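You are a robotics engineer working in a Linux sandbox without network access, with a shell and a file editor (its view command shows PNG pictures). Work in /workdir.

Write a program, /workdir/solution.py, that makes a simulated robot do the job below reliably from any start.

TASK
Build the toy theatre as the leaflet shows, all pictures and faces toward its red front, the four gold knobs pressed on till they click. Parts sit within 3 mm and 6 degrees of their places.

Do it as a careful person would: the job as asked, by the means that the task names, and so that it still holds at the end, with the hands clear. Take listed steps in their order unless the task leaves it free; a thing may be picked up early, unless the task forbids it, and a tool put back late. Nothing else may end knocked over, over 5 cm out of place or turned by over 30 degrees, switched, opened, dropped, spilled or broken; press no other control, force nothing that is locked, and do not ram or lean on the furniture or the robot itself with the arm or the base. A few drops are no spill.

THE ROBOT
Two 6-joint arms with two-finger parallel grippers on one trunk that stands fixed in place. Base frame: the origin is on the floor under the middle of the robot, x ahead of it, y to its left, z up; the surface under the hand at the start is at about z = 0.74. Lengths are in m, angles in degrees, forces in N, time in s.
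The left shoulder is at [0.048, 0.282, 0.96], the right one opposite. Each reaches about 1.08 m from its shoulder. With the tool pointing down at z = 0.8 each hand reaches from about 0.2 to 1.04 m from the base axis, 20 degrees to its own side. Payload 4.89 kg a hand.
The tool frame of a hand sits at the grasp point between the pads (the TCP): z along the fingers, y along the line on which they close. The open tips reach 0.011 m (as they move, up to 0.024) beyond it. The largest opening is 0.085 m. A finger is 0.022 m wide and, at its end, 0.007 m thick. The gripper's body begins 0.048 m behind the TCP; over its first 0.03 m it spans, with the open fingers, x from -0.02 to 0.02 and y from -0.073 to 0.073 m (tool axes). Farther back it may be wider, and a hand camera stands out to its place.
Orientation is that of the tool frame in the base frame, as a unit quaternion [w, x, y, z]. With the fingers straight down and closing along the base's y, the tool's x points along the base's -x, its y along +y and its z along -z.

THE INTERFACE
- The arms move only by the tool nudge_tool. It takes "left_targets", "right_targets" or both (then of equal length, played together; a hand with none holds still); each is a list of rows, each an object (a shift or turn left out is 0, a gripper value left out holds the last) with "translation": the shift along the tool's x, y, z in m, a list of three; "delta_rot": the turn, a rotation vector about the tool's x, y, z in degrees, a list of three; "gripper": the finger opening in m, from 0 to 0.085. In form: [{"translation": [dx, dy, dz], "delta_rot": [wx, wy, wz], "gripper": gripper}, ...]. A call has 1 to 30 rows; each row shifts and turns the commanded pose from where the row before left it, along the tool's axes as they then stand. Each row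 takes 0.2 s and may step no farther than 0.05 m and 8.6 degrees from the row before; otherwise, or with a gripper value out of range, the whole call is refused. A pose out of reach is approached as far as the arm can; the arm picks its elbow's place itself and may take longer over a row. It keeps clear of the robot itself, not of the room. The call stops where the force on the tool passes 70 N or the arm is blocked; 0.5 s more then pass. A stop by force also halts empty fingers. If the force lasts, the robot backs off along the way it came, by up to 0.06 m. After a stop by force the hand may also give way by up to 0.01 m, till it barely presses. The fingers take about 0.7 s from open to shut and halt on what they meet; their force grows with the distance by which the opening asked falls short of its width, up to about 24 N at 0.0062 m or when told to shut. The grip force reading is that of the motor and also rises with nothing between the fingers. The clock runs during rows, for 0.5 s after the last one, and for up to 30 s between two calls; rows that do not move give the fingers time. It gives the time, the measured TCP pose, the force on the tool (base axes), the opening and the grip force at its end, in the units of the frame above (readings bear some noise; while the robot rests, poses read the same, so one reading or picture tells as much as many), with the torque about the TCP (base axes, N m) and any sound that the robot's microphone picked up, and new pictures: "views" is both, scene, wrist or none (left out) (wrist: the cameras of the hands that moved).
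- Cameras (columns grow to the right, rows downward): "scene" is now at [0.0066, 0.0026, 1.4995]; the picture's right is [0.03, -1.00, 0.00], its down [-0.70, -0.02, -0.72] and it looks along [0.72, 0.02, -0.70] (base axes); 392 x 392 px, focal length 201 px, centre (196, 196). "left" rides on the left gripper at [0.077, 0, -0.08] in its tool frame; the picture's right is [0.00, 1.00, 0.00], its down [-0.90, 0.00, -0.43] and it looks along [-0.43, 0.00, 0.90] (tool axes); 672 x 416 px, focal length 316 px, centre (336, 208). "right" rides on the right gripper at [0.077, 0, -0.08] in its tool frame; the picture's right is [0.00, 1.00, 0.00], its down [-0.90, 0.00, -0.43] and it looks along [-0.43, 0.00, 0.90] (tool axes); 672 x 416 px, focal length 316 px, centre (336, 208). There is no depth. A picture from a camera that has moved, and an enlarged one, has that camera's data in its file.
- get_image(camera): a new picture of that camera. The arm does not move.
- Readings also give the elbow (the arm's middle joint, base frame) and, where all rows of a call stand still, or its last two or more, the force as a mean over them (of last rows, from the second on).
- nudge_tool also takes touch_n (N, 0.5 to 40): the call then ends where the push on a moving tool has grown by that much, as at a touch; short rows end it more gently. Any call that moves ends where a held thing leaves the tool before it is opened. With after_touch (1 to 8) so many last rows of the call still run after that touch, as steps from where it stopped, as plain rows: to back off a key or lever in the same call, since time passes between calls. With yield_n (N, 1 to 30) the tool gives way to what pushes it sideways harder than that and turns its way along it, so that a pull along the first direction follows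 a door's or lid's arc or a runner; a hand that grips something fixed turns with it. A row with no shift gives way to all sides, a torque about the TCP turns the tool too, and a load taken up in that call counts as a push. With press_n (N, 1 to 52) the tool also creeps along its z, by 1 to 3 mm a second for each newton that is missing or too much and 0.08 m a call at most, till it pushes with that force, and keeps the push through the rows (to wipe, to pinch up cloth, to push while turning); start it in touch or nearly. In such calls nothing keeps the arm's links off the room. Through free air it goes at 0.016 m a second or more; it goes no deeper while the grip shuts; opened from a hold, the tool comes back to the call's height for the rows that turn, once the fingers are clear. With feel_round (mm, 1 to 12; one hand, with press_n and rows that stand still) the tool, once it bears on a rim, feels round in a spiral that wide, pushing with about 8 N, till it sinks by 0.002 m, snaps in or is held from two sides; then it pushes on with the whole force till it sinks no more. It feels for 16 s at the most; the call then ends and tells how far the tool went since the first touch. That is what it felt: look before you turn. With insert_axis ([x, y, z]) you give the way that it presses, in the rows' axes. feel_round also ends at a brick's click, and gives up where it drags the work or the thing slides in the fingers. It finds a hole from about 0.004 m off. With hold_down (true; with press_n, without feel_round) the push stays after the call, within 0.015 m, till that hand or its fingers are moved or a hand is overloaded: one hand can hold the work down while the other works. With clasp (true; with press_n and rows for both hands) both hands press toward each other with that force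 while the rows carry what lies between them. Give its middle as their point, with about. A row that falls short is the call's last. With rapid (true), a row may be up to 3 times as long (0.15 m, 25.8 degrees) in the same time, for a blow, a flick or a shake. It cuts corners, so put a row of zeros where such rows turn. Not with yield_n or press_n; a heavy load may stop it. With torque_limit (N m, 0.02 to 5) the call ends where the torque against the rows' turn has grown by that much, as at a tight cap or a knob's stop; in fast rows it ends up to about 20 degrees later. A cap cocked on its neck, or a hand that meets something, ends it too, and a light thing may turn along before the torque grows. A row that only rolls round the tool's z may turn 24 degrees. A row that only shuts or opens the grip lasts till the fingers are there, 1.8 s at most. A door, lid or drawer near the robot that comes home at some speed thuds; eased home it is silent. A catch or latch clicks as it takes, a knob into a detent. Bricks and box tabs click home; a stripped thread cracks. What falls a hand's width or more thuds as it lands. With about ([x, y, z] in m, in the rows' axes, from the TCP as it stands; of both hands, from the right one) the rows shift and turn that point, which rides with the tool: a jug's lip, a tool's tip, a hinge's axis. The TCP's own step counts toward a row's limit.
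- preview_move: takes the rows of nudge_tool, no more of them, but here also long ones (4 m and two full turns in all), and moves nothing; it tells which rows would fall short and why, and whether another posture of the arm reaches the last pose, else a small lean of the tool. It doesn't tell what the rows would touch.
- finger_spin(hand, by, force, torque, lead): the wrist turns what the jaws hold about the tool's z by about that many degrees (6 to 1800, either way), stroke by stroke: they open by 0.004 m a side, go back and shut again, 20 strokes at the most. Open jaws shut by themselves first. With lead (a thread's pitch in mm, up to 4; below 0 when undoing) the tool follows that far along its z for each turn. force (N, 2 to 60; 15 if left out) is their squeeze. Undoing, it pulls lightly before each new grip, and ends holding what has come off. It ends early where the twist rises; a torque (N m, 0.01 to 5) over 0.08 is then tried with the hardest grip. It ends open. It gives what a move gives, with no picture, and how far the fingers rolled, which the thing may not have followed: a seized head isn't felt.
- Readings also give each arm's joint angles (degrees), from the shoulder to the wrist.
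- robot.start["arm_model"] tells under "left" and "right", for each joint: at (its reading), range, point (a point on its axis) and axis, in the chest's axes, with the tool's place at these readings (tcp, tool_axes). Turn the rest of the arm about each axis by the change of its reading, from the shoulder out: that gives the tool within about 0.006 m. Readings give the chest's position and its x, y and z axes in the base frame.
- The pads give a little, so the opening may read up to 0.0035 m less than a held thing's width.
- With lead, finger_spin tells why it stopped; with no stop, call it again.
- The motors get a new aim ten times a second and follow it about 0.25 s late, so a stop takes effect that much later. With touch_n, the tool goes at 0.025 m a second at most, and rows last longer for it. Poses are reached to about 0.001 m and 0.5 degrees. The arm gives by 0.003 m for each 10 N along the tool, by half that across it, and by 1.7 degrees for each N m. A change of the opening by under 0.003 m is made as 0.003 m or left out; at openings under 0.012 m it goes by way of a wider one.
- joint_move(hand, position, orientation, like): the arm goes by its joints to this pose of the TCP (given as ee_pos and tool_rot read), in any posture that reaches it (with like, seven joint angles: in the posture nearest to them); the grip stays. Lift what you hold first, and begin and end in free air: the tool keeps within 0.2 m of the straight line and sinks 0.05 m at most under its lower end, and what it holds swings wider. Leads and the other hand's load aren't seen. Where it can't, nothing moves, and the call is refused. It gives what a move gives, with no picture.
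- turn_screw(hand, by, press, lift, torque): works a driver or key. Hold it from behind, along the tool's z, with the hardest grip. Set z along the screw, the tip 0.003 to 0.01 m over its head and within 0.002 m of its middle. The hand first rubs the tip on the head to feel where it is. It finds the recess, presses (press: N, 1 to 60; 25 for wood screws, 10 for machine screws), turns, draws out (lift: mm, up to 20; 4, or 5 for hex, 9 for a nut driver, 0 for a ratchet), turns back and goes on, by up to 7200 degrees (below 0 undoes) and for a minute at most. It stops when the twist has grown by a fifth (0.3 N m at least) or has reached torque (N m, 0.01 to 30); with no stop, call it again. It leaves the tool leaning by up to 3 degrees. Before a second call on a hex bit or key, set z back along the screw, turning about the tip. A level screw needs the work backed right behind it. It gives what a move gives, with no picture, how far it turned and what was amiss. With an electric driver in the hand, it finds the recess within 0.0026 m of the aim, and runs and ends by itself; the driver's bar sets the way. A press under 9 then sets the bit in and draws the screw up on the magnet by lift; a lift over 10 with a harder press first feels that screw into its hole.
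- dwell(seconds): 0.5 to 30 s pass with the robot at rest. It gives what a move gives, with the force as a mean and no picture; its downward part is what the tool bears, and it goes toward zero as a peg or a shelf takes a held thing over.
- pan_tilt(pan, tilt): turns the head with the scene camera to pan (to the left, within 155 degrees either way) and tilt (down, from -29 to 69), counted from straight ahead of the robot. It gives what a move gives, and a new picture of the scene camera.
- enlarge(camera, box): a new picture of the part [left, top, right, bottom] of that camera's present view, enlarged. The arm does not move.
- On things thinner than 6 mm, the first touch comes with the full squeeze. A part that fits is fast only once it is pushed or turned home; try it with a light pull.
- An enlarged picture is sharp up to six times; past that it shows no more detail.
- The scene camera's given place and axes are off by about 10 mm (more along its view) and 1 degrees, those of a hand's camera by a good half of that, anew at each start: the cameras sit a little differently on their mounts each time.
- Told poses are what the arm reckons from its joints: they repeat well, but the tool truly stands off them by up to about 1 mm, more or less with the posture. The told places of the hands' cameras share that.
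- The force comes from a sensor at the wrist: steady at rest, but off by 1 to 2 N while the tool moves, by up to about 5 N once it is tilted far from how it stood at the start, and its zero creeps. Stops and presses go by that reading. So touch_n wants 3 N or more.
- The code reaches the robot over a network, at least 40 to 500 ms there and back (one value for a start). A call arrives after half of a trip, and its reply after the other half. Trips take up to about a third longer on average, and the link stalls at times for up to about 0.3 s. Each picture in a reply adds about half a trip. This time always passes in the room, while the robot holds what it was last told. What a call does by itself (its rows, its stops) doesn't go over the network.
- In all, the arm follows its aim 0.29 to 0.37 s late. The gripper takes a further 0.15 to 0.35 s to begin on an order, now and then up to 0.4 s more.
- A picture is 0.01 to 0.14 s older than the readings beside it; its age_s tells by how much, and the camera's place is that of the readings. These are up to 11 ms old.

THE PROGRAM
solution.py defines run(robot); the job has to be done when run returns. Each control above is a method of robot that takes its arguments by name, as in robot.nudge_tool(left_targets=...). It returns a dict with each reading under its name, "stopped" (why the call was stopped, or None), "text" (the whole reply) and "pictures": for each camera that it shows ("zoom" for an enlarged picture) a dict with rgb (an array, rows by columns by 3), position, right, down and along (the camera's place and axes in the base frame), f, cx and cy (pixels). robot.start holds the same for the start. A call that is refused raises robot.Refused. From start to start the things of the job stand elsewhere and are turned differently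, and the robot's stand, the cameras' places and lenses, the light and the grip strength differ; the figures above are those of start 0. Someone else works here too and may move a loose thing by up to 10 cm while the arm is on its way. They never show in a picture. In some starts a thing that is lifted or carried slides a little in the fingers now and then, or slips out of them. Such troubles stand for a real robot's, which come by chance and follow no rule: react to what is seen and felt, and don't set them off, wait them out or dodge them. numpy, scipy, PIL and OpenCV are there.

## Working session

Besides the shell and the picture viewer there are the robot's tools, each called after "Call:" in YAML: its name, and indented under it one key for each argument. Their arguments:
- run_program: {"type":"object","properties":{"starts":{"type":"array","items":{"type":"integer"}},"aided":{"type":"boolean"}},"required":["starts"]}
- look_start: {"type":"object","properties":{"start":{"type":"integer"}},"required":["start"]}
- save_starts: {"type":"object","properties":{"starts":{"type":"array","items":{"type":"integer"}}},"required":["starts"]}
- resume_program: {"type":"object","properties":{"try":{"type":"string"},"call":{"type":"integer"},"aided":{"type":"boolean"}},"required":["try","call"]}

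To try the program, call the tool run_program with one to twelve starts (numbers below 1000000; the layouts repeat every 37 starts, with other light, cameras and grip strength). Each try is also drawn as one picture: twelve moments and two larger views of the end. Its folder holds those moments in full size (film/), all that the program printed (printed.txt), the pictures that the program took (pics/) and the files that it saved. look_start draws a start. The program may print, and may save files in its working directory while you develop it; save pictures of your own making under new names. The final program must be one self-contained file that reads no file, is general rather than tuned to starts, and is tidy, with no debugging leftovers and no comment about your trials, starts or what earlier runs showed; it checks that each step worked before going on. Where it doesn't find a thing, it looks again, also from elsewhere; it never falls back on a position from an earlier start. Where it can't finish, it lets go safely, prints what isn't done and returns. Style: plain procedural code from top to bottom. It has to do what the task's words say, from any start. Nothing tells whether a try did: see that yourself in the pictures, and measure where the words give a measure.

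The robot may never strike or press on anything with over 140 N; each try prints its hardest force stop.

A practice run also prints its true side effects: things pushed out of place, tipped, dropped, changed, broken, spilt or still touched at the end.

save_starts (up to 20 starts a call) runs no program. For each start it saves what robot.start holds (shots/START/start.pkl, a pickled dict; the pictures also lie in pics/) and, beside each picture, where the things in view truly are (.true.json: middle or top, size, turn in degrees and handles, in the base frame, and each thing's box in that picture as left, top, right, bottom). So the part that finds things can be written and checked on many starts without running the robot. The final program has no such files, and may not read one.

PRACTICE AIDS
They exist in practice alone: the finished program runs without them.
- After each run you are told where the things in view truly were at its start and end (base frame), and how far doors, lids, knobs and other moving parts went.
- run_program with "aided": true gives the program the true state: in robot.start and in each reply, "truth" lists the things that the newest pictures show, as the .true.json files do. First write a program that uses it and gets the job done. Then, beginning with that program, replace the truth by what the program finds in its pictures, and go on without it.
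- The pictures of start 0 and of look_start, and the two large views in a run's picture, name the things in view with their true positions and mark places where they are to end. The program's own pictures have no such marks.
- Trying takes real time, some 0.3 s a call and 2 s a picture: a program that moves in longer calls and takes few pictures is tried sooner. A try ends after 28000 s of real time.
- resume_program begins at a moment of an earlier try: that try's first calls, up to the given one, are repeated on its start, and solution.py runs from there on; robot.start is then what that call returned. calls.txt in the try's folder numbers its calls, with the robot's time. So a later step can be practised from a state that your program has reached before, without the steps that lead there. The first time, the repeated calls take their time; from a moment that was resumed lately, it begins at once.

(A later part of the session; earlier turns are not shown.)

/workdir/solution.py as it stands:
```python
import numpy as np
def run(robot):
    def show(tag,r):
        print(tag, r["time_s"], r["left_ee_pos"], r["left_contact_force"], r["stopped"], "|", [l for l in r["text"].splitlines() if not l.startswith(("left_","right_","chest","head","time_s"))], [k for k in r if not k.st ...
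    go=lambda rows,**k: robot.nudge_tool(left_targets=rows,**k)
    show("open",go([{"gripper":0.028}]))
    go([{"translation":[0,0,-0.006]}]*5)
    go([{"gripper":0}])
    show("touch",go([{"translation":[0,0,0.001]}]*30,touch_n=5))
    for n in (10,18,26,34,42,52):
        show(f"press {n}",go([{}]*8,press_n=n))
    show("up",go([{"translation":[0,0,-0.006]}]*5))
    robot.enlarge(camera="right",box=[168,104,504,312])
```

```bash
cd /workdir; cat src/g_room.py src/y_main.py src/z_debug.py src/d_survey.py build.py
```

```text
# ---------------------------------------------------------------- bringing things within reach

RACK_PULL = 0.041
HANDLES = {"left rack": ("hill",), "right rack": ("post 2", "post 3")}


def cloud_of(name, pose=None):
    return carry(pose_of(name) if pose is None else pose, shape_of(name)["cloud"])


def nearest(points, places):
    """How far each place is from the nearest of the points, seen from above and counted up to 0.1 m."""
    return np.minimum(cKDTree(points[:, :2]).query(places[..., :2], distance_upper_bound=0.1)[0], 0.1)


def swept(name, way):
    return np.concatenate([cloud_of(name) + k * way for k in np.linspace(0, 1, 5)])


def on_the_table(name):
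    return kind_of(name) in GRIPS and name != "stage" and not things[name].get("on")


def free_spots(name, reserved):
    """Standing poses on the table with room for the thing and for a hand to take it again, the best first."""
    points = np.concatenate([reserved, *[cloud_of(n) for n in things if n != name]])
    places = PLAN[::5, ::5][on_table(PLAN[::5, ::5], 0.025)]
    reach = np.sort([length(places - shoulder(hand)[:2]) for hand in hands], 0)
    worth = np.minimum(nearest(points, places) / 0.04, nearest(points[points[:, 2] > TABLE + 0.07], places) / 0.085)
    worth = np.minimum(worth, 1) - 0.3 * length(places - pose_of(name)[:2, 3]) + 0.2 * (reach[1] < 0.88)
    worth -= 10 * np.maximum(reach[0] - 0.86, 0)
    angles = np.radians(np.arange(0, 360, 360 if kind_of(name) in ROUND else 10))
    half = shape_of(name)["corners"][:, 0].max()
    line = np.linspace(-half, half, 13)[:, None, None] * np.stack([np.cos(angles), np.sin(angles)], 1)
    foot = places[:, None, None] + line
    room = (nearest(points, foot) * on_table(foot, 0.018)).min(1)
    worth = np.where(room > 0.022, worth[:, None] + 8 * np.minimum(room, 0.04), -9)
    spots = []
    while len(spots) < 3 and worth.max() > 0.4:
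        place, angle = np.unravel_index(worth.argmax(), worth.shape)
        spots.append(shift(*places[place], TABLE) @ turn(z=math.degrees(angles[angle])))
        worth[length(places - places[place]) < 0.05] = -9
    return spots


def put_down(hand, goal):
    """Sets what the hand holds on the table."""
    name, tool = hands[hand]["load"], goal @ inverse(hands[hand]["hold"])
    travel(hand, shift(z=0.035) @ tool)
    stopped = slide(hand, (0, 0, -0.039), 0.002, touch_n=4)
    if not stopped or "left the tool" in stopped:
        raise RuntimeError(f"the {name} was not felt on the table")
    things[name]["pose"] = shift(z=TABLE - pose_of(name)[2, 3]) @ upright(pose_of(name))
    let_go(hand)
    look_at(hand, name)


def set_aside(name, spots):
    for place in spots:
        plan = plan_carry(name, [place @ turn(z=spin) for spin in (ALL_ROUND if kind_of(name) in ROUND else BY_FACES)])
        if "hand" in plan:
            pick_up(plan)
            return put_down(plan["hand"], plan["goal"])
    raise RuntimeError(f"no place to set the {name} aside")


def drag(base, handle, way):
    """Slides the stage by its middle peg, or a rack by a part that stands in it."""
    plan = plan_carry(handle, [shift(*way) @ pick_pose(handle, GRIPS[kind_of(handle)][0]["width"])], riders(base))
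    take_hold(plan)
    hand, before = plan["hand"], hands[plan["hand"]]["tool"]
    stopped = slide(hand, way, 0.003, touch_n=14)
    relocate(base, shift(*(hands[hand]["tool"] - before)[:2, 3]) @ pose_of(base))
    let_go(hand)
    look_at(hand, base, 5)
    if stopped:
        raise RuntimeError(f"the {base} does not slide")


def best_reach(kind, poses, sides, most, rise_by=0.05):
    """The most reach to spare that one grasp with so much lean leaves at a part's seat and, with less margin, its source."""
    return max(min(spare_reach(hand, pose @ inverse(poses[0]) @ tool, rise_by) + 0.007 * k for k, pose in enumerate(poses))
               for grasp in grasps(kind, lambda width: poses[0], most) if grasp["cost"] < 0.5
               for tool in grasp["tools"][::3 if kind in ROUND else 1] for hand in sides)


def reach_at_stage(way, most):
    """The least reach to spare at the seats, with the stage shifted that way and the tool leaning so far at most."""
    spares = []
    for kind, pose in ((s["kind"], shift(*way) @ pose_of("stage") @ s["pose"]) for s in SEATS.values()):
        if kind in PEGS:
            spares.append(best_reach(kind, [pose], hands, 0, 0.09))
        elif kind in ("post", "knob", "gable", "back bar"):
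            spares.append(best_reach(kind, [pose], ["right"] if kind == "post" else hands, most))
        else:
            sources = [pick_pose(name, 4) for name in things if kind_of(name) == kind]
            spares += [best_reach(kind, [pose, source], hands, most) for source in sources]
    return min(spares)


def way_is_free(base, way):
    fixed = np.concatenate([cloud_of(n) for n in things if n != base and not things[n].get("on") and not on_the_table(n)])
    foot = carry(pose_of(base), shape_of(base)["corners"]) + way
    low = fixed[fixed[:, 2] < TABLE + 0.03]
    return (on_table(foot[:, :2], 0.006).all()
            and nearest(low, swept(base, way)).min() > min(0.008, nearest(low, cloud_of(base)).min()) - 0.001)


def rack_comfort(rack, way):
    """How well the rack's parts, and dolls far behind it, can be taken with the rack shifted that way."""
    pose = pose_of(rack)
    relocate(rack, shift(*way) @ pose)
    reach = min(best_reach(kind_of(name), [pick_pose(name, GRIPS[kind_of(name)][0]["width"])], hands, 12)
                for name in riders(rack)[1:])
    dolls = [plan_carry(name, [pose_of(name)])["worth"] for name in PEGS if name in things
             and 0.95 < length(pose_of(name)[:2, 3] - shoulder(rack.split()[0])[:2]) and length((pose_of(name) - pose)[:2, 3]) < 0.3
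             and pose_of(name)[0, 3] > pose[0, 3]]
    relocate(rack, pose)
    return min(reach / 0.012, 1) + 0.1 * min(reach / 0.04, 1) + sum(min(worth, 0.2) for worth in dolls)


def plan_drags():
    """Which of the racks and the stage have to come nearer, by which handle and how far; they are shifted in thought."""
    drags = []
    for rack in [rack for rack in IN_RACK if not things[rack].get("dragged")]:
        lines = {handle: (pose_of(handle) - pose_of(rack))[:3, 3] * [1, 1, 0] for handle in HANDLES[rack]}
        options = [(rack, handle, carry(turn(z=angle), line / length(line) * RACK_PULL))
                   for handle, line in lines.items() for angle in (0, 12, -12, 24, -24)]
        options = [(rack, None, np.zeros(3)), *[option for option in options if way_is_free(rack, option[2])]]
        best = max(options, key=lambda option: rack_comfort(rack, option[2]) + 0.2 * (option[1] is None))
        if best[1]:
            drags.append((*best, swept(rack, best[2])))
            relocate(rack, shift(*best[2]) @ pose_of(rack))
    for _ in range(2):
        if reach_at_stage(np.zeros(3), 24) < 0.012:
            ways = [np.array([-x, y, 0]) for x in np.arange(0, 0.2, 0.015) for y in np.arange(-0.08, 0.081, 0.02)]
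            way = min((way for way in ways if way_is_free("stage", way)), default=np.zeros(3),
                      key=lambda way: 0.1 * length(way) - min(reach_at_stage(way, 12), 0.015))
            if length(way) > 0.005:
                drags.append(("stage", "stage", way, swept("stage", way)))
                relocate("stage", shift(*way) @ pose_of("stage"))
    return drags


def theatre_site():
    return np.concatenate([cloud_of("stage") + [0, 0, up] for up in (0, 0.15)])


def make_room():
    """Pulls what is too far away nearer, after clearing away the loose parts that would be in the way."""
    kept = {name: dict(state) for name, state in things.items()}
    drags = plan_drags()
    lanes = np.concatenate([theatre_site(), *[lane for *_, lane in drags]])
    loose = [name for name in things if on_the_table(name)]
    in_the_way = [name for name in loose if drags and nearest(lanes, cloud_of(name)).min() < 0.008]
    for label, place in SEATS.items():
        name = next((n for n in things if kind_of(n) == place["kind"] and not things[n].get("seat")), None)
        if name in loose and name not in [*PEGS, *in_the_way] and plan_carry(name, [pose_of(name)])["worth"] < 0.2:
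            in_the_way.append(name)
        if name:
            things[name].update(pose=pose_of("stage") @ place["pose"], on="stage", seat=label)
    things.update(kept)
    for name in sorted(in_the_way, key=lambda n: -shape_of(n)["radius"]):
        set_aside(name, free_spots(name, lanes))
    for base, handle, way, _ in drags:
        things[base]["dragged"] = True
        drag(base, handle, way)


def put_in(label):
    """Fetches the part for a seat, by way of a better place on the table if it has to, and seats it."""
    if not any(state["load"] for state in hands.values()):
        plan = plan_seat(label)
        name, pose = plan["name"], pose_of(plan["name"])
        if on_the_table(name) and (plan["worth"] < 0.25 or plan["width"] != GRIPS[kind_of(name)][0]["width"]):
            spots = []
            for things[name]["pose"] in free_spots(name, theatre_site()):
                if plan_carry(name, alike(kind_of(name), seat_pose(label)))["worth"] > plan["worth"] + 0.25:
                    spots.append(pose_of(name))
            things[name]["pose"] = pose
            if spots:
                set_aside(name, spots)
                plan = plan_seat(label)
        pick_up(plan)
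    hand = next(hand for hand in hands if hands[hand]["load"])
    name = hands[hand]["load"]
    insert(hand, label)
    let_go(hand)
    check_seated(hand, name, label)
# ---------------------------------------------------------------- the job

def clear_hands():
    """After a mishap: forgets what a hand no longer holds, and draws both hands up and away."""
    for hand, state in hands.items():
        if state["load"] and not gripping(hand, state["plan"]["width"]):
            del things[state["load"]]
            state["load"] = None
        if lowest(state["tool"], state["opening"], load_of(hand)) < TABLE + 0.22:
            if not state["load"]:
                fingers(hand, min(state["opening"] + 0.008, 0.085))
            rise(hand, 0.06)


def look_again():
    views = overview()
    for name in ("stage", *IN_RACK):
        pose, score = seek(name, best_views(name, views, pose_of(name), 5), pose_of(name), (4, 4, 0, 0, 0, 1.5))
        if score > 0.55:
            relocate(name, pose)
        else:
            find_standing(name, views)
    for name in [name for name in things if on_the_table(name) and name not in (s["load"] for s in hands.values())]:
        del things[name]
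    for name in SEARCHES:
        if name not in things:
            find_standing(name, views)
    sort_bars(views)


def work_on(label):
    if not sitter(label):
        put_in(label)
    name = sitter(label)
    if not things[name]["done"]:
        (turn_to_front if name in PEGS else press_knob)(name)
        things[name]["done"] = True


def persist(step, *arguments):
    """Runs a step; after a mishap it looks over the table again and has another go."""
    for attempt in range(4):
        try:
            if attempt:
                clear_hands()
                look_again()
            return step(*arguments)
        except (RuntimeError, link["robot"].Refused) as mishap:
            print("Mishap:", mishap)
    raise RuntimeError("given up")


def run(robot):
    wake(robot)
    survey()
    persist(make_room)
    for label in SEATS:
        try:
            persist(work_on, label)
        except RuntimeError:
            if any(state["load"] for state in hands.values()):
                return
    for hand in hands:
        park(hand)
import pickle, time, traceback, base64, zlib
_log=open("log.txt","w"); _n={"calls":0,"t":0,"pic":0,"depth":0}
def L(*a): _log.write(f"[{_n['calls']} {_n['t']:.0f} {time.process_time():.0f}] "+" ".join(str(x) for x in a)+"\n"); _log.flush()
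def _f(x,d=1): return np.round(np.array(x,float),d).tolist()
class _Robot:
    def __init__(s,r): s.r=r; s.start=r.start; s.Refused=r.Refused
    def __getattr__(s,k):
        def call(**kw):
            rep=getattr(s.r,k)(**kw); _n["calls"]+=1; _n["t"]=rep.get("time_s",_n["t"])
            for t in rep.get("truth",[]): _n.setdefault("truth",[]).append(t)
            heard=[l for l in rep["text"].splitlines() if "heard" in l]
            if rep.get("stopped") or heard:
                h="left" if "left_targets" in kw else "right"
                L("   stop:",(rep.get("stopped") or "").replace("stopped in ","").replace(" hand)",")")[:36],heard,_f(rep.get(h+"_ee_pos",0),4),_f(rep.get(h+"_contact_force",0)))
            return rep
        return call
def _draw(view,names):
    im=view["image"].copy()
    for n in names:
        sh=template(view,n,pose_of(n),150)
        for q in project(view,carry(pose_of(n),sh["points"])):
            cv2.circle(im,(int(round(q[0]*16)),int(round(q[1]*16))),8,(0,255,255) if n==names[0] else (255,0,255),-1,cv2.LINE_8,4)
    return im
def _save(tag,views,names):
    global chance
    keep=chance; chance=np.random.default_rng(0)
    cv2.imwrite(f"o{_n['calls']:04d}_{tag.replace(' ','')}.jpg",np.hstack([_draw(v,names) for v in views])[:,:,::-1]); chance=keep
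def _slim(v): return {**{k:v[k] for k in ("hand","told","camera","f","centre","image")},"grippers":[([k for k,g in gripper_shapes.items() if g is f][0]/1000,t) for f,t in v["grippers"]]}
def _state(): return {"things":{k:dict(v) for k,v in things.items()},"hands":{h:{k:v for k,v in s.items() if k!="view"} for h,s in hands.items()},"link":{k:v for k,v in link.items() if k not in("robot","views")}}
def _wrap(name,before=None,after=None):
    f=globals()[name]
    def g(*a,**k):
        c=before(*a,**k) if before else None
        try: r=f(*a,**k)
        except RuntimeError as e:
            if not getattr(e,"told",0): L("!!",name,e); e.told=1
            raise
        if after: after(r,c,*a,**k)
        return r
    globals()[name]=g
def _m_before(name,label,views,spread,pivot=np.eye(4)):
    pickle.dump({**_state(),"views":[_slim(v) for v in views],"args":(name,label,spread,pivot)},open(f"m{_n['calls']:04d}.pkl","wb"))
    return pose_of(name),pose_of("stage")
def _m_after(r,c,name,label,views,spread,pivot=None):
    off=inverse(seat_pose(label))@pose_of(name); d=inverse(c[0])@pose_of(name); s=inverse(c[1])@pose_of("stage")
    L(f"  meas {r:.2f} off",_f(off[:3,3]*1000),_f(rotation_of(off@turn(z=-heading(off)*(kind_of(name) in ROUND)))),"chg",_f(d[:3,3]*1000),_f(rotation_of(d)),"stage",_f([*s[:2,3]*1000,heading(s)]))
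    _save(name,views,[name,"stage",*supports(label)])
_wrap("measure",_m_before,_m_after)
_last={}
_wrap("photo",None,lambda r,c,*a,**k:_last.update(view=r))
def _l_after(r,c,hand,name,*a):
    d=inverse(c)@pose_of(name); L(f"  look {seen(name,[_last['view']]):.2f}",_f(d[:3,3]*1000),_f(rotation_of(d))); _save("look"+name,[_last["view"]],[name])
_wrap("look_at",lambda h,n,*a:pose_of(n),_l_after)
_wrap("take_hold",lambda p:"hand" in p and L(" plan",p["name"],p["hand"],f"lean {tilt(p['hold']@DOWN):.0f} worth {p['worth']:.2f}"),lambda r,c,p:L("  grip",_f(hands[p["hand"]]["opening"]*1000),_f(hands[p["hand"]]["force"])))
def _p_before(label):
    L("==",label); pickle.dump(_state(),open(f"s{_n['calls']:04d}.pkl","wb"))
_wrap("work_on",_p_before)
_wrap("make_room",lambda:_p_before("room"))
_wrap("look_again",lambda:L("-- look again"),lambda r,c:L("   missing",[n for n in [*SEARCHES,*IN_RACK["left rack"],*IN_RACK["right rack"]] if n not in things]))
_wrap("drag",lambda b,h,w:L(" drag",b,h,_f(w*1000)))
_wrap("put_down",lambda h,g:L(" put down",_f(g[:2,3],3),_f(heading(g))))
def _f_after(r,c,name,view):
    L("  facing",None if r is None else _f(wrap(r-heading(pose_of("stage"))))); _save("face"+name,[view],[name])
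    pickle.dump({**_state(),"views":[_slim(view)],"args":(name,)},open(f"f{_n['calls']:04d}.pkl","wb"))
_wrap("facing",None,_f_after)
_wrap("overview",None,lambda r,c,*a:pickle.dump({**_state(),"views":[_slim(v) for v in r]},open(f"v{_n['calls']:04d}.pkl","wb")))
for _k in ("travel","insert","check_seated","pick_up","press_knob","turn_to_front","set_aside","put_in","clear_hands","survey"): _wrap(_k)
_run=run
def run(robot):
    if RESUME:
        S=pickle.loads(zlib.decompress(base64.b64decode(RESUME))); _n["calls"]=S["calls"]
        def _wake(r):
            things.update(S["things"]); link.update(S["link"],robot=r)
            for h in hands: hands[h].update(S["hands"][h],view={"f":316.3,"centre":np.array([335.5,207.5]),"image":np.zeros((416,672,3),np.uint8),"hand":h})
        globals().update(wake=_wake,survey=lambda:None)
        globals()["SEATS_ALL"]=dict(SEATS)
    try: _run(_Robot(robot))
    except Exception: L(traceback.format_exc()); print(traceback.format_exc()[-600:])
    L("end"); pickle.dump(_state(),open("end.pkl","wb"))
# ---------------------------------------------------------------- looking over the table

SEARCHES = {
    "stage": {"angles": range(0, 180, 4), "flips": (0, 180), "spread": (6, 6, 0, 0, 0, 2)},
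    "leaflet": {"angles": range(-115, -64, 5), "spread": (8, 8, 0, 0, 0, 4), "count": 6},
    "left rack": {"angles": range(-180, 0, 4), "spread": (5, 5, 0, 0, 0, 2)},
    "right rack": {"angles": range(-180, 0, 4), "spread": (5, 5, 0, 0, 0, 2)},
    **{name: {"angles": range(0, 180, 3), "spread": (10, 3, 0, 0, 0, 1.5)} for name in ("gable", "back bar")},
    **{name: {"spread": (4, 4, 0, 0, 0, 0)} for name in PEGS},
    **{f"knob {k}": {"spread": (3, 3, 0, 0, 0, 0), "count": 8} for k in (1, 2, 3, 4)},
}


def wake(robot):
    link.update(robot=robot, walls=[], heard="", table=shift(0.2, -0.7, TABLE) @ turn(z=-90))
    note(robot.start)
    for hand, state in hands.items():
        state.update(true=np.eye(4), white=np.ones(3, np.float32), load=None)
        state["mount"] = inverse(state["tool"]) @ told_pose(robot.start["pictures"][hand])
        state["view"] = view_of(hand, robot.start["pictures"][hand])


def overview(wander=0.0):
    """Pictures of the whole table from above; both hands pass high over it side by side."""
    views = []
    for hand in hands:
        fingers(hand, 0)
        park(hand)
    for x, lean in ((0.42, 10), (0.60, 5), (0.78, 0)):
        for hand, state in hands.items():
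            aside = wander * chance.uniform(-1, 1, 3)
            travel(hand, shift(x + aside[0], 0.22 * state["side"] + aside[1], 1.10) @ turn(y=lean)
                   @ turn(z=600 * aside[2]) @ DOWN)
            views.append(photo(hand))
    for hand in hands:
        park(hand)
    return views


def balance_white(views):
    for hand, state in hands.items():
        pixels = np.concatenate([v["image"][::4, ::4].reshape(-1, 3) for v in views if v["hand"] == hand]).astype(np.float32)
        grey = pixels[(pixels.min(1) > 50) & (pixels.min(1) > 0.78 * pixels.max(1))]
        state["white"] = 1 / np.median(grey / grey.mean(1, keepdims=True), 0)


def find_standing(name, views):
    """Enters a thing that stands on the table, if the pictures show it well enough."""
    found = spot(name, views, **SEARCHES[name])
    if not found or found[0][1] < 0.62:
        return False
    if name in things:
        relocate(name, found[0][0])
    else:
        things[name] = {"pose": found[0][0]}
        for part, (x, y) in IN_RACK.get(name, {}).items():
            things[part] = {"pose": pose_of(name) @ mm(x, y, 6), "on": name}
    return True


def shown_colours(views, points, normal, bodies):
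    """The colour labels at those of the points that the pictures show, weighted by how squarely they do."""
    votes = np.zeros(DARK + 1)
    for view in views:
        eye, pixels = view["camera"][:3, 3], project(view, points)
        rays = (points - eye) / length(points - eye)[:, None]
        shown = in_frame(view, pixels) & (cast(eye, rays, bodies + view["grippers"])[0] > length(points - eye) - 0.001)
        np.add.at(votes, lookup(develop(view)["labels"], pixels), shown * np.maximum(-rays @ normal - 0.1, 0))
    return votes


def sort_bars(views):
    """Of the loose bars, the gable is the one whose arch shows bare wood; its front is the arch's blue side."""
    loose = [name for name in ("gable", "back bar") if name in things and not things[name].get("seat")]
    rim = np.array([(x, 0, z) for x, z in arc(88, 42, 10, 35, 145, 24)]) / 1000
    woods = [shown_colours(views, carry(pose_of(name), rim), pose_of(name)[:3, 2], []) for name in loose]
    woods = [votes[WOOD] / (votes[WOOD] + votes[BLUE] + 1) for votes in woods]
    if len(loose) == 2 and woods[1] > woods[0]:
        things["gable"], things["back bar"] = things["back bar"], things["gable"]
    if "gable" in loose:
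        pose, bodies = pose_of("gable"), [(shape_of(name), pose_of(name)) for name in things]
        face = np.array([(x, -2, z) for x in range(-60, 61, 6) for z in range(16, 38, 4)]) / 1000
        sides = [pose, pose @ turn(z=180)]
        votes = [shown_colours(views, carry(side, face), -side[:3, 1], bodies) for side in sides]
        things["gable"]["pose"] = sides[np.argmax([2 * v[BLUE] - v[WOOD] for v in votes])]


def survey():
    """Finds the table and all things on it, and calibrates both cameras on the way."""
    views = overview()
    balance_white(views)
    for attempt in range(3):
        found = spot("stage", views, **SEARCHES["stage"], among=1)
        if found and found[0][1] > 0.55:
            break
        views += overview(0.04)
    else:
        raise RuntimeError("the stage was not found")
    things["stage"] = {"pose": found[0][0]}
    calibrate(views)
    link["table"] = find_table(views)
    things["other work"] = {"pose": link["table"]}
    link["walls"] = [inverse(link["table"])[axis] * -1 + [0, 0, 0, far] for axis, far in ((0, 0.02), (1, 0.72))]
    if not find_standing("leaflet", views):
        things["leaflet"] = {"pose": shift(pose_of("stage")[0, 3] + 0.1, pose_of("stage")[1, 3], TABLE) @ turn(z=-90)}
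    for hand, state in hands.items():
        for bearing, slant in ((-30, 35), (60, 15), (-30, 5), (-120, 15)):
            pose = drawn_in(hand, view_from(middle_of("stage"), 0.33, bearing * state["side"], slant))
            if route(hand, pose):
                travel(hand, pose)
                views.append(photo(hand))
        park(hand)
    calibrate(views)
    link["views"] = views
    find_standing("leaflet", views)
    for attempt in range(3):
        missing = [name for name in SEARCHES if name not in things and not find_standing(name, views)]
        if not missing or attempt == 2:
            break
        views = overview(0.04)
    sort_bars(link["views"])
"""build.py [final | RUN CALL] [--extra file]"""
import sys,glob,pickle,zlib,base64
a=sys.argv[1:]; extra=''
if '--extra' in a: i=a.index('--extra'); extra=open(a[i+1]).read(); a=a[:i]
parts=[open(f).read().strip('\n') for f in sorted(glob.glob('/workdir/src/[a-y]_*.py'))]
s='\n\n\n'.join(parts)+'\n'
if a!=['final']:
    R=''
    if a:
        S=pickle.load(open(glob.glob(f'/workdir/runs/{a[0]}*/s{int(a[1]):04d}.pkl')[0],'rb')); S['calls']=int(a[1]); R=base64.b64encode(zlib.compress(pickle.dumps(S))).decode()
    s+=f'\n\nRESUME={R!r}\n'+open('/workdir/src/z_debug.py').read()+'\n'+extra
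compile(s,'solution.py','exec'); open('/workdir/solution.py','w').write(s); print(len(s.splitlines()),'lines')
```

```bash
cd /workdir; cat src/c_vision.py; python3 build.py
```

```text
# ---------------------------------------------------------------- pictures

HUES = np.repeat([RED, WOOD, GREEN, BLUE, PURPLE, PINK, RED], [8, 24, 58, 34, 26, 23, 7]).astype(np.uint8)
TONES = np.array([[0.20, 0.20, 0.20], [0.75, -0.75, 0.0], [0.43, 0.43, -0.86]], np.float32)
PROBES = np.array([0, -1.5, 1.5, -4, 4, -9, 9])
DIRECTIONS = 8


def project(view, points):
    local = (points - view["camera"][:3, 3]) @ view["camera"][:3, :3]
    return local[..., :2] / np.maximum(local[..., 2:], 0.01) * view["f"] + view["centre"]


def rays_through(view, pixels):
    rays = np.concatenate([(pixels - view["centre"]) / view["f"], np.ones((len(pixels), 1))], 1)
    return rays / length(rays)[:, None] @ view["camera"][:3, :3].T


def in_frame(view, pixels, border=0):
    return ((pixels >= border) & (pixels <= np.array(view["image"].shape[1::-1]) - 1 - border)).all(-1)


def lookup(field, pixels, *layer):
    rows, columns = field.shape[:2]
    return field[(np.clip(pixels[..., 1] + 0.5, 0, rows - 1).astype(int),
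                  np.clip(pixels[..., 0] + 0.5, 0, columns - 1).astype(int), *layer)]


def framing(hand, tool, target, size):
    """The view that a hand's camera would have, enlarged to that size (m) round the target; it has no picture."""
    state = hands[hand]
    view = {**state["view"], "camera": tool @ state["mount"] @ state["true"],
            "grippers": [(gripper(s["opening"]), tool if s is state else s["tool"]) for s in hands.values()]}
    whole = np.array(view["image"].shape[1::-1])
    share = np.clip(size * view["f"] / length(target - view["camera"][:3, 3]) / whole[1], 1 / 6, 1)
    corner = np.clip(project(view, target) - whole * share / 2, 0, whole * (1 - share))
    return {**view, "f": view["f"] / share, "centre": (view["centre"] - corner) / share,
            "box": [*corner.astype(int).tolist(), *(corner + whole * share).astype(int).tolist()]}


def photo(hand, target=None, size=0.0):
    """A picture of a hand's camera; with a target, enlarged round it."""
    if target is None:
        return view_of(hand, note(link["robot"].get_image(camera=hand))["pictures"][hand])
    frame = framing(hand, hands[hand]["tool"], target, size)["box"]
    return view_of(hand, note(link["robot"].enlarge(camera=hand, box=frame))["pictures"]["zoom"])


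def told_pose(picture):
    pose = shift(*picture["position"])
    pose[:3, :3] = Rotation.from_matrix(np.array([picture[k] for k in ("right", "down", "along")]).T).as_matrix()
    return pose


def view_of(hand, picture):
    """A picture with its camera, whose place is tied to the tool's so that both share their error."""
    told = told_pose(picture)
    told[:3, 3] = (hands[hand]["tool"] @ hands[hand]["mount"])[:3, 3]
    return {"hand": hand, "told": told, "camera": told @ hands[hand]["true"], "f": picture["f"],
            "centre": np.array([picture["cx"], picture["cy"]]) - 0.5, "image": np.array(picture["rgb"]),
            "grippers": [(gripper(state["opening"]), state["tool"]) for state in hands.values()]}


def develop(view):
    """Adds colour labels, tones, and the strength of edges by direction to a picture."""
    if "labels" not in view:
        image = cv2.GaussianBlur(view["image"].astype(np.float32), (0, 0), 0.8) * hands[view["hand"]]["white"]
        hue, saturation, value = cv2.split(cv2.cvtColor(image, cv2.COLOR_RGB2HSV))
        view["labels"] = HUES[(hue / 2).astype(int) % 180]
        view["labels"][saturation < 0.27] = GREY
        view["labels"][value < 30] = DARK
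        for form, pose in view["grippers"]:
            for corners in (carry(pose, piece["corners"]) for piece in form["solids"]):
                if carry(inverse(view["camera"]), corners)[:, 2].min() > 0.02:
                    cv2.fillConvexPoly(view["labels"], cv2.convexHull(project(view, corners).astype(np.int32)), DARK)
        view["tones"], view["light"] = image @ TONES.T, cv2.blur(value, (9, 9)) + 25
        dx, dy = (cv2.Sobel(view["tones"], -1, i, 1 - i) / view["light"][..., None] / 8 for i in (1, 0))
        xx, xy, yy = (dx * dx).sum(2), (dx * dy).sum(2), (dy * dy).sum(2)
        layers = []
        for angle in np.arange(DIRECTIONS) * np.pi / DIRECTIONS:
            across = math.cos(2 * angle) * (xx - yy) + math.sin(2 * angle) * 2 * xy - 0.4 * (xx + yy)
            layers.append(cv2.dilate(np.minimum(np.sqrt(np.maximum(across, 0)) / 0.025, 1), np.ones((2, 2))))
        view["edges"] = np.dstack([cv2.GaussianBlur(layer, (0, 0), 1.0) for layer in layers]).astype(np.float16)
    return view


def cast(eye, rays, bodies):
    """Distance, colour and normal of what each ray meets first, and which of the bodies it is (-1: none)."""
    depth = (eye[2] - TABLE) / np.maximum(-rays[:, 2], 1e-3)
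    colour, owner = np.full(len(rays), GREY), np.full(len(rays), -1)
    normal = np.tile([0.0, 0.0, 1.0], (len(rays), 1))
    for index, (form, pose) in enumerate(bodies):
        start, ways = (eye - pose[:3, 3]) @ pose[:3, :3], rays @ pose[:3, :3] + 1e-12
        for piece in [form, *form["solids"]]:
            offset = piece["middle"] - start
            near = np.flatnonzero(offset @ offset - (ways @ offset) ** 2 < piece["radius"] ** 2)
            if piece is form and not len(near):
                break
            if piece is not form and len(near):
                slope = ways[near] @ piece["planes"][:, :3].T
                reach = -(piece["planes"] @ [*start, 1]) / slope
                entry = np.where(slope < 0, reach, -np.inf)
                first, face = entry.max(1), entry.argmax(1)
                hit = (first > 0) & (first < np.minimum(np.where(slope > 0, reach, np.inf).min(1), depth[near]))
                near, face = near[hit], face[hit]
                depth[near], colour[near], owner[near] = first[hit], piece["colours"][face], index
                normal[near] = piece["planes"][face, :3] @ pose[:3, :3].T
    return depth, colour, normal, owner


def bodies_but(view, name):
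    return [(shape_of(n), pose_of(n)) for n in things if n != name] + view["grippers"]


def template(view, name, pose, most=260):
    """Points on the thing's edges that this picture should show, and the colours beside them."""
    form, eye, lines = shape_of(name), view["camera"][:3, 3], []
    for piece in form["solids"]:
        facing = piece["planes"] @ [*carry(inverse(pose), eye), 1] > 0
        a, b, f, g = piece["edges"].T
        crease = (piece["planes"][f, :3] * piece["planes"][g, :3]).sum(1) < 0.5
        lines.append(piece["corners"][np.stack([a, b], 1)[(facing[f] != facing[g]) | (facing[f] & crease)]])
    lines = np.concatenate(lines)
    spans = length(lines[:, 1] - lines[:, 0])
    pitch = 2.0 * length(carry(pose, form["middle"]) - eye) / view["f"]
    along = np.arange(pitch / 2, spans.sum(), pitch)
    line = np.searchsorted(np.cumsum(spans), along)
    way = (lines[line, 1] - lines[line, 0]) / spans[line, None]
    points = lines[line, 1] - way * (np.cumsum(spans)[line] - along)[:, None]
    pixels = project(view, carry(pose, points))
    across = (project(view, carry(pose, points + way * 1e-4)) - pixels)[:, ::-1] * [1, -1]
    across /= length(across)[:, None] + 1e-12
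    keep = np.unique((pixels / 2.5).round(), axis=0, return_index=True)[1]
    keep = keep[in_frame(view, pixels[keep], 4)]
    total, keep = len(keep), chance.permutation(keep)[:2 * most]
    points, pixels, across = points[keep], pixels[keep], across[keep]
    probes = pixels[:, None] + across[:, None] * PROBES[:, None]
    bodies = [(form, pose), *bodies_but(view, name)]
    depth, colour, normal, owner = (part.reshape(len(keep), len(PROBES), *part.shape[1:]) for part in
                                    cast(eye, rays_through(view, probes.reshape(-1, 2)), bodies))
    distance = length(carry(pose, points) - eye)[:, None]
    hidden = ((owner > 0) & (depth < distance - 0.004)) | (owner >= len(bodies) - len(view["grippers"]))
    step = (np.abs(depth[:, 1] - depth[:, 2]) > 0.008) | ((normal[:, 1] * normal[:, 2]).sum(1) < 0.7)
    weight = np.where(colour[:, 1] != colour[:, 2], 1.0, 0.4 * step)
    shown = np.flatnonzero((weight > 0) & (depth[:, 0] > distance[:, 0] - 0.0004) & ~hidden[:, :5].any(1))
    inner = np.where(owner[:, 1] == 0, colour[:, 1], colour[:, 2])[:, None]
    sign = np.where(owner == 0, (colour != DARK) * 1, -1 * (colour != inner)) * ~hidden * (PROBES != 0)
    size, shown = total * len(shown) / max(len(keep), 1), shown[:most]
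    return {"view": view, "name": name, "points": points[shown], "across": across[shown], "weight": weight[shown],
            "colour": np.where(owner == 0, colour, inner)[shown], "sign": sign[shown], "size": size}


def likeness(sheets, poses):
    """For each pose, how well edges and colours agree with the pictures, from about 0 to 1."""
    total, sizes = np.zeros(len(poses)), 0.0
    for sheet in sheets:
        if len(sheet["points"]) < 6:
            continue
        view, across, sign = develop(sheet["view"]), sheet["across"], sheet["sign"]
        pixels = project(view, sheet["points"] @ poses[:, :3, :3].transpose(0, 2, 1) + poses[:, None, :3, 3])
        direction = (np.arctan2(across[:, 1], across[:, 0]) * DIRECTIONS / np.pi).round().astype(int) % DIRECTIONS
        edges = lookup(view["edges"], pixels, direction) @ sheet["weight"] / sheet["weight"].sum()
        point, probe = (index[::3] for index in np.nonzero(sign))
        same = lookup(view["labels"], pixels[:, point] + across[point] * PROBES[probe, None]) == sheet["colour"][point, probe]
        sign = sign[point, probe]
        colours = same @ (sign / np.where(sign > 0, (sign > 0).sum(), (sign < 0).sum() + 10))
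        total += math.sqrt(sheet["size"]) * (edges + colours) / 2
        sizes += math.sqrt(sheet["size"])
    return total / max(sizes, 5)


def twisted(twists):
    """Poses from shifts (mm) and rotation vectors (degrees)."""
    poses = np.tile(np.eye(4), (len(twists), 1, 1))
    poses[:, :3, :3] = Rotation.from_rotvec(twists[:, 3:], degrees=True).as_matrix()
    poses[:, :3, 3] = twists[:, :3] / 1000
    return poses


def seek(name, views, pose, spread, pivot=np.eye(4)):
    """The likeliest pose near the given one and its likeness. The spread is about the pivot, in the thing's axes."""
    spread, centre = np.array(spread, float), np.zeros(6)
    width, sheets = spread, []
    for attempt, count in enumerate((900, 300, 200, 150, 150, 100, 100)):
        if attempt in (0, 3):
            sheets = [template(view, name, pose @ pivot @ twisted(centre[None])[0] @ inverse(pivot), 120) for view in views]
        twists = centre + width * chance.normal(size=(count, 6)) * (np.arange(count) > 0)[:, None]
        poses = pose @ pivot @ twisted(twists) @ inverse(pivot)
        scores = likeness(sheets, poses)
        order = np.argsort(0.004 * ((twists / (spread + 1e-9)) ** 2).sum(1) - scores)
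        centre, width = twists[order[0]], 0.5 * twists[order[:12]].std(0) + 0.25 * width
    return poses[order[0]], scores[order[0]]


def matches(view, name, pose, reach):
    """Where the picture shows the thing's edges, looked for within so many pixels."""
    sheet = template(view, name, pose)
    if len(sheet["points"]) < 6:
        return None
    pixels, steps = project(view, carry(pose, sheet["points"])), np.arange(-reach - 1.5, reach + 1.6, 0.5)
    along = sheet["across"][:, None, ::-1] * [1, -1]
    grid = (pixels[:, None] + sheet["across"][:, None] * steps[:, None])
    profile = sum(cv2.remap(develop(view)["tones"], (grid + k * along).astype(np.float32), None, cv2.INTER_LINEAR,
                            borderMode=cv2.BORDER_REPLICATE) for k in (-1.5, 0, 1.5)) / 3
    slope = length(profile[:, 4:] - profile[:, :-4]) / 2 / lookup(view["light"], pixels)[:, None]
    before, here, after, steps = slope[:, :-2], slope[:, 1:-1], slope[:, 2:], steps[3:-3]
    worth = np.minimum(here, 0.06) * ((here >= before) & (here >= after)) * np.exp(-(steps / reach) ** 2)
    best = np.arange(len(worth)), worth.argmax(1)
    offset = steps[best[1]] + 0.25 * ((after - before) / np.maximum(2 * here - before - after, 1e-9))[best].clip(-1, 1)
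    weight = sheet["weight"] * np.clip(here[best] / 0.025 - 0.2, 0, 1) * (worth[best] > 0)
    return {**sheet, "pixels": pixels + sheet["across"] * offset[:, None], "weight": weight}


def unknown(spread, names=(), views=(), pivot=np.eye(4)):
    """A small move, shared by things (about the first one's pivot) or by cameras (each in its own axes)."""
    return {"spread": np.array(spread, float), "names": names, "views": views, "pivot": pivot, "moved": np.zeros(6)}


def solve(found, unknowns, slack, rounds=4):
    """Moves things and cameras so that the edges fit; returns the standard errors of the unknowns."""
    spread = np.concatenate([u["spread"] for u in unknowns])
    scale = spread * np.tile([0.001] * 3 + [math.pi / 180] * 3, len(unknowns))
    for _ in range(rounds):
        normal = np.eye(len(spread))
        pull = -np.concatenate([u["moved"] for u in unknowns]) / (spread + 1e-12)
        for match in filter(None, found):
            view = match["view"]
            points = carry(pose_of(match["name"]), match["points"]) if match["name"] else match["points"]
            miss = ((match["pixels"] - project(view, points)) * match["across"]).sum(1)
            slope = np.stack([((project(view, points + 1e-6 * e) - project(view, points)) * match["across"]).sum(1)
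                              for e in np.eye(3)], 1) * 1e6
            rows = np.zeros((len(miss), len(unknowns), 6))
            for k, u in enumerate(unknowns):
                sign = (match["name"] in u["names"]) - any(view is v for v in u["views"])
                if sign:
                    frame = pose_of(u["names"][0]) @ u["pivot"] if sign > 0 else view["camera"]
                    local = slope @ frame[:3, :3]
                    rows[:, k] = sign * np.hstack([local, np.cross(carry(inverse(frame), points), local)])
            rows = rows.reshape(len(miss), -1) * scale
            weight = match["weight"] / (1 + (miss / slack) ** 2) ** 2 * 0.25
            normal += rows.T * weight @ rows
            pull += rows.T @ (weight * miss)
        for u, step in zip(unknowns, (np.linalg.solve(normal, pull) * spread).reshape(-1, 6)):
            u["moved"] += step
            if u["names"]:
                frame = pose_of(u["names"][0]) @ u["pivot"]
                for name in u["names"]:
                    things[name]["pose"] = frame @ twisted(step[None])[0] @ inverse(frame) @ pose_of(name)
            for view in u["views"]:
                view["camera"] = view["camera"] @ twisted(step[None])[0]
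    return (np.sqrt(np.diag(np.linalg.inv(normal))) * spread).reshape(-1, 6)


def adjust(views, names, unknowns, reaches=(6, 4, 3)):
    for reach in reaches:
        errors = solve([matches(view, name, pose_of(name), reach) for view in views for name in names],
                       unknowns, reach / 2)
    return errors


def seen(name, views):
    return likeness([template(view, name, pose_of(name)) for view in views], pose_of(name)[None])[0]


# ---------------------------------------------------------------- finding things on the table

CELL = 0.003
PLAN = np.stack(np.meshgrid(np.arange(0.2, 1.25, CELL), np.arange(-0.7, 0.7, CELL), indexing="ij"), -1)


def plan_view(views, height, colour, without=None):
    """For each cell of the table at that height: the share of the pictures that show the colour there."""
    points = np.concatenate([PLAN, np.full((*PLAN.shape[:2], 1), height)], -1)
    votes, looks = np.zeros(PLAN.shape[:2], np.float32), np.full(PLAN.shape[:2], 0.05, np.float32)
    for view in views:
        pixels = project(view, points)
        label = lookup(develop(view)["labels"], pixels)
        weight = in_frame(view, pixels) * (label != DARK) * ((view["camera"][2, 3] - height) / length(points - view["camera"][:3, 3])) ** 2
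        votes += weight * (label == colour)
        looks += weight
    return votes / looks


def candidates(name, views, rest, angles, count):
    """Poses at which the thing, resting so, fits the plan view best."""
    form, piece = shape_of(name), shape_of(name)["solids"][0]
    rest = shift(*-carry(rest, piece["middle"])[:2], TABLE - carry(rest, form["corners"])[:, 2].min()) @ rest
    steps = np.arange(-int(piece["radius"] / CELL) - 5, int(piece["radius"] / CELL) + 6) * CELL
    rays = np.stack([*np.meshgrid(steps, steps, indexing="ij"), np.full((len(steps),) * 2, -10.0)], -1).reshape(-1, 3)
    _, colour, _, owner = cast(np.array([0, 0, TABLE + 10]), rays / length(rays)[:, None], [({**form, "solids": [piece]}, rest)])
    inside = (owner == 0).reshape(len(steps), -1).astype(np.float32)
    ring = cv2.dilate(inside, np.ones((9, 9))) - inside
    height = 0.3 * TABLE + 0.7 * carry(rest, piece["corners"])[:, 2].max()
    plan = plan_view(views, height, np.bincount(colour[owner == 0]).argmax())
    kernel, middle = inside / inside.sum() - 0.8 * ring / ring.sum(), (len(steps) - 1) / 2
    fits = np.stack([cv2.filter2D(plan, -1, cv2.warpAffine(
        kernel, cv2.getRotationMatrix2D((middle, middle), float(angle), 1), kernel.shape)) for angle in angles])
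    best, poses = fits.max(0) * on_table(PLAN), []
    for known in set(things) - set(riders(name)):
        blot(best, carry(pose_of(known), shape_of(known)["corners"]), 0)
    for _ in range(count):
        cell = np.unravel_index(best.argmax(), best.shape)
        if best[cell] < 0.1:
            break
        poses.append(shift(*PLAN[cell]) @ turn(z=angles[fits[:, cell[0], cell[1]].argmax()]) @ rest)
        blot(best, carry(poses[-1], form["corners"]), 3)
        best[length(PLAN - PLAN[cell]) < 0.015] = 0
    return poses


def blot(plan, corners, border):
    """Clears the cells of a plan on which a thing with these corners rests."""
    foot = corners[corners[:, 2] < TABLE + 0.0045, :2]
    if len(foot):
        outline = cv2.convexHull(((foot - PLAN[0, 0]) / CELL)[:, ::-1].round().astype(np.int32))
        cv2.fillConvexPoly(plan, outline, 0)
        cv2.polylines(plan, [outline], True, 0, 2 * border + 1)


def on_table(places, margin=0.0):
    across, deep = np.moveaxis((places - link["table"][:2, 3]) @ link["table"][:2, :2], -1, 0)
    return (across < -margin) & (across > margin - 1.12) & (deep > margin) & (deep < 0.7 - margin)


def find_table(views):
    """The table's front right corner, from the two longest straight edges in its plane."""
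    def line_strength(frames, points):
        total, count = 0.0, 20.0
        for view in views:
            pixels = project(develop(view), points @ frames[:, :3, :3].transpose(0, 2, 1) + frames[:, None, :3, 3])
            run = np.gradient(pixels, axis=1)
            direction = (np.arctan2(run[..., 0], -run[..., 1]) * DIRECTIONS / np.pi).round().astype(int) % DIRECTIONS
            shown = in_frame(view, pixels, 3) & (lookup(view["labels"], pixels) != DARK)
            total, count = total + (lookup(view["edges"], pixels, direction) * shown).sum(1), count + shown.sum(1)
        return total / count

    grey = plan_view(views, TABLE, GREY)[:, np.abs(PLAN[0, :, 1]) < 0.45].mean(1)
    front = PLAN[np.argmax(np.convolve(grey, [1] * 10 + [-1] * 10, "same")[:200]), 0, 0]
    frames = np.array([shift(front + x, 0, TABLE) @ turn(z=a - 90) for x in np.arange(-0.03, 0.03, 0.002) for a in range(-12, 13)])
    frame = frames[line_strength(frames, np.outer(np.linspace(-0.5, 0.5, 40), [1, 0, 0])).argmax()]
    frames = np.array([frame @ shift(x) for x in np.arange(0.4, 0.9, 0.002)])
    return frames[line_strength(frames, np.outer(np.linspace(0.02, 0.68, 40), [0, 1, 0])).argmax()]


def best_views(name, views, pose, count):
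    sizes = [template(view, name, pose, 20)["size"] for view in views]
    return [views[k] for k in np.argsort(sizes)[::-1][:count] if sizes[k] > 8]


def spot(name, views, angles=(0,), flips=(0,), count=4, rest=np.eye(4), spread=(3, 3, 0, 0, 0, 1.5), among=5):
    """Where on the table the pictures show such a thing: poses with their likeness, the best first."""
    found, pivot = [], shift(*shape_of(name)["solids"][0]["middle"]) @ inverse(rest)
    for pose in candidates(name, views, rest, angles, count):
        chosen = best_views(name, views, pose, among)
        found += [seek(name, chosen, pose @ pivot @ turn(z=flip) @ inverse(pivot), spread, pivot) for flip in flips]
    found.sort(key=lambda f: -f[1])
    return [f for k, f in enumerate(found) if all(length(f[0][:2, 3] - g[0][:2, 3]) > 0.012 for g in found[:k])]


def finger_match(hand, views):
    """Where a camera's pictures show the plane between its shut fingers: their mirror line."""
    views = [view for view in views if view["hand"] == hand]
    bright = np.max([view["image"].mean(2) for view in views], 0).astype(np.float32)
    slope = np.abs(cv2.Sobel(cv2.GaussianBlur(np.minimum(bright, np.median(bright) * 0.7), (0, 0), 1), -1, 1, 0))
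    tool = views[0]["told"] @ inverse(hands[hand]["mount"])
    points = carry(tool, np.array([(0.009, 0, fingertip(0) - back) for back in (0.002, 0.014, 0.026)]))
    top, middle, bottom = project(views[0], points)
    columns, reach = middle[0] + np.arange(-14, 14, 0.1), np.arange(5, 50, 0.5)
    rows = [[np.interp(columns[:, None] + side * reach, np.arange(len(row)), row) for side in (-1, 1)]
            for row in slope[round(top[1]):round(bottom[1])]]
    column = columns[sum((left * right).sum(1) for left, right in rows).argmax()]
    return {"view": views[0], "name": None, "points": points[1:2], "pixels": np.array([[column, middle[1]]]),
            "across": np.array([[1.0, 0.0]]), "weight": np.array([20000.0])}


def calibrate(views):
    """Works out how each camera really sits on its hand, from pictures of the stage and of its own fingers."""
    for spread in ((9, 9, 5, 0.5, 0.5, 1.5), (3, 3, 2, 0.3, 0.3, 0.7)):
        stage, found = pose_of("stage"), []
        for view in views:
            if template(view, "stage", stage, 20)["size"] > 100:
                things["stage"]["pose"], score = seek("stage", [view], stage, spread)
                adjust([view], ["stage"], [unknown((6, 6, 6, 1.5, 1.5, 2), ["stage"])])
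                if seen("stage", [view]) > 0.55:
                    found.append(matches(view, "stage", pose_of("stage"), 3))
        things["stage"]["pose"] = stage
        for view in views:
            view["camera"] = view["told"] @ hands[view["hand"]]["true"]
        found += [finger_match(hand, views) for hand in hands]
        mounts = [unknown((10, 10, 10, 1, 1, 1), views=[v for v in views if v["hand"] == hand]) for hand in hands]
        for slack in (100, 5, 1.5):
            solve(found, [unknown((30, 30, 0, 0, 0, 5), ["stage"]), *mounts], slack)
        for hand, mount in zip(hands, mounts):
            hands[hand]["true"] = inverse(mount["views"][0]["told"]) @ mount["views"][0]["camera"]

1823 lines
```

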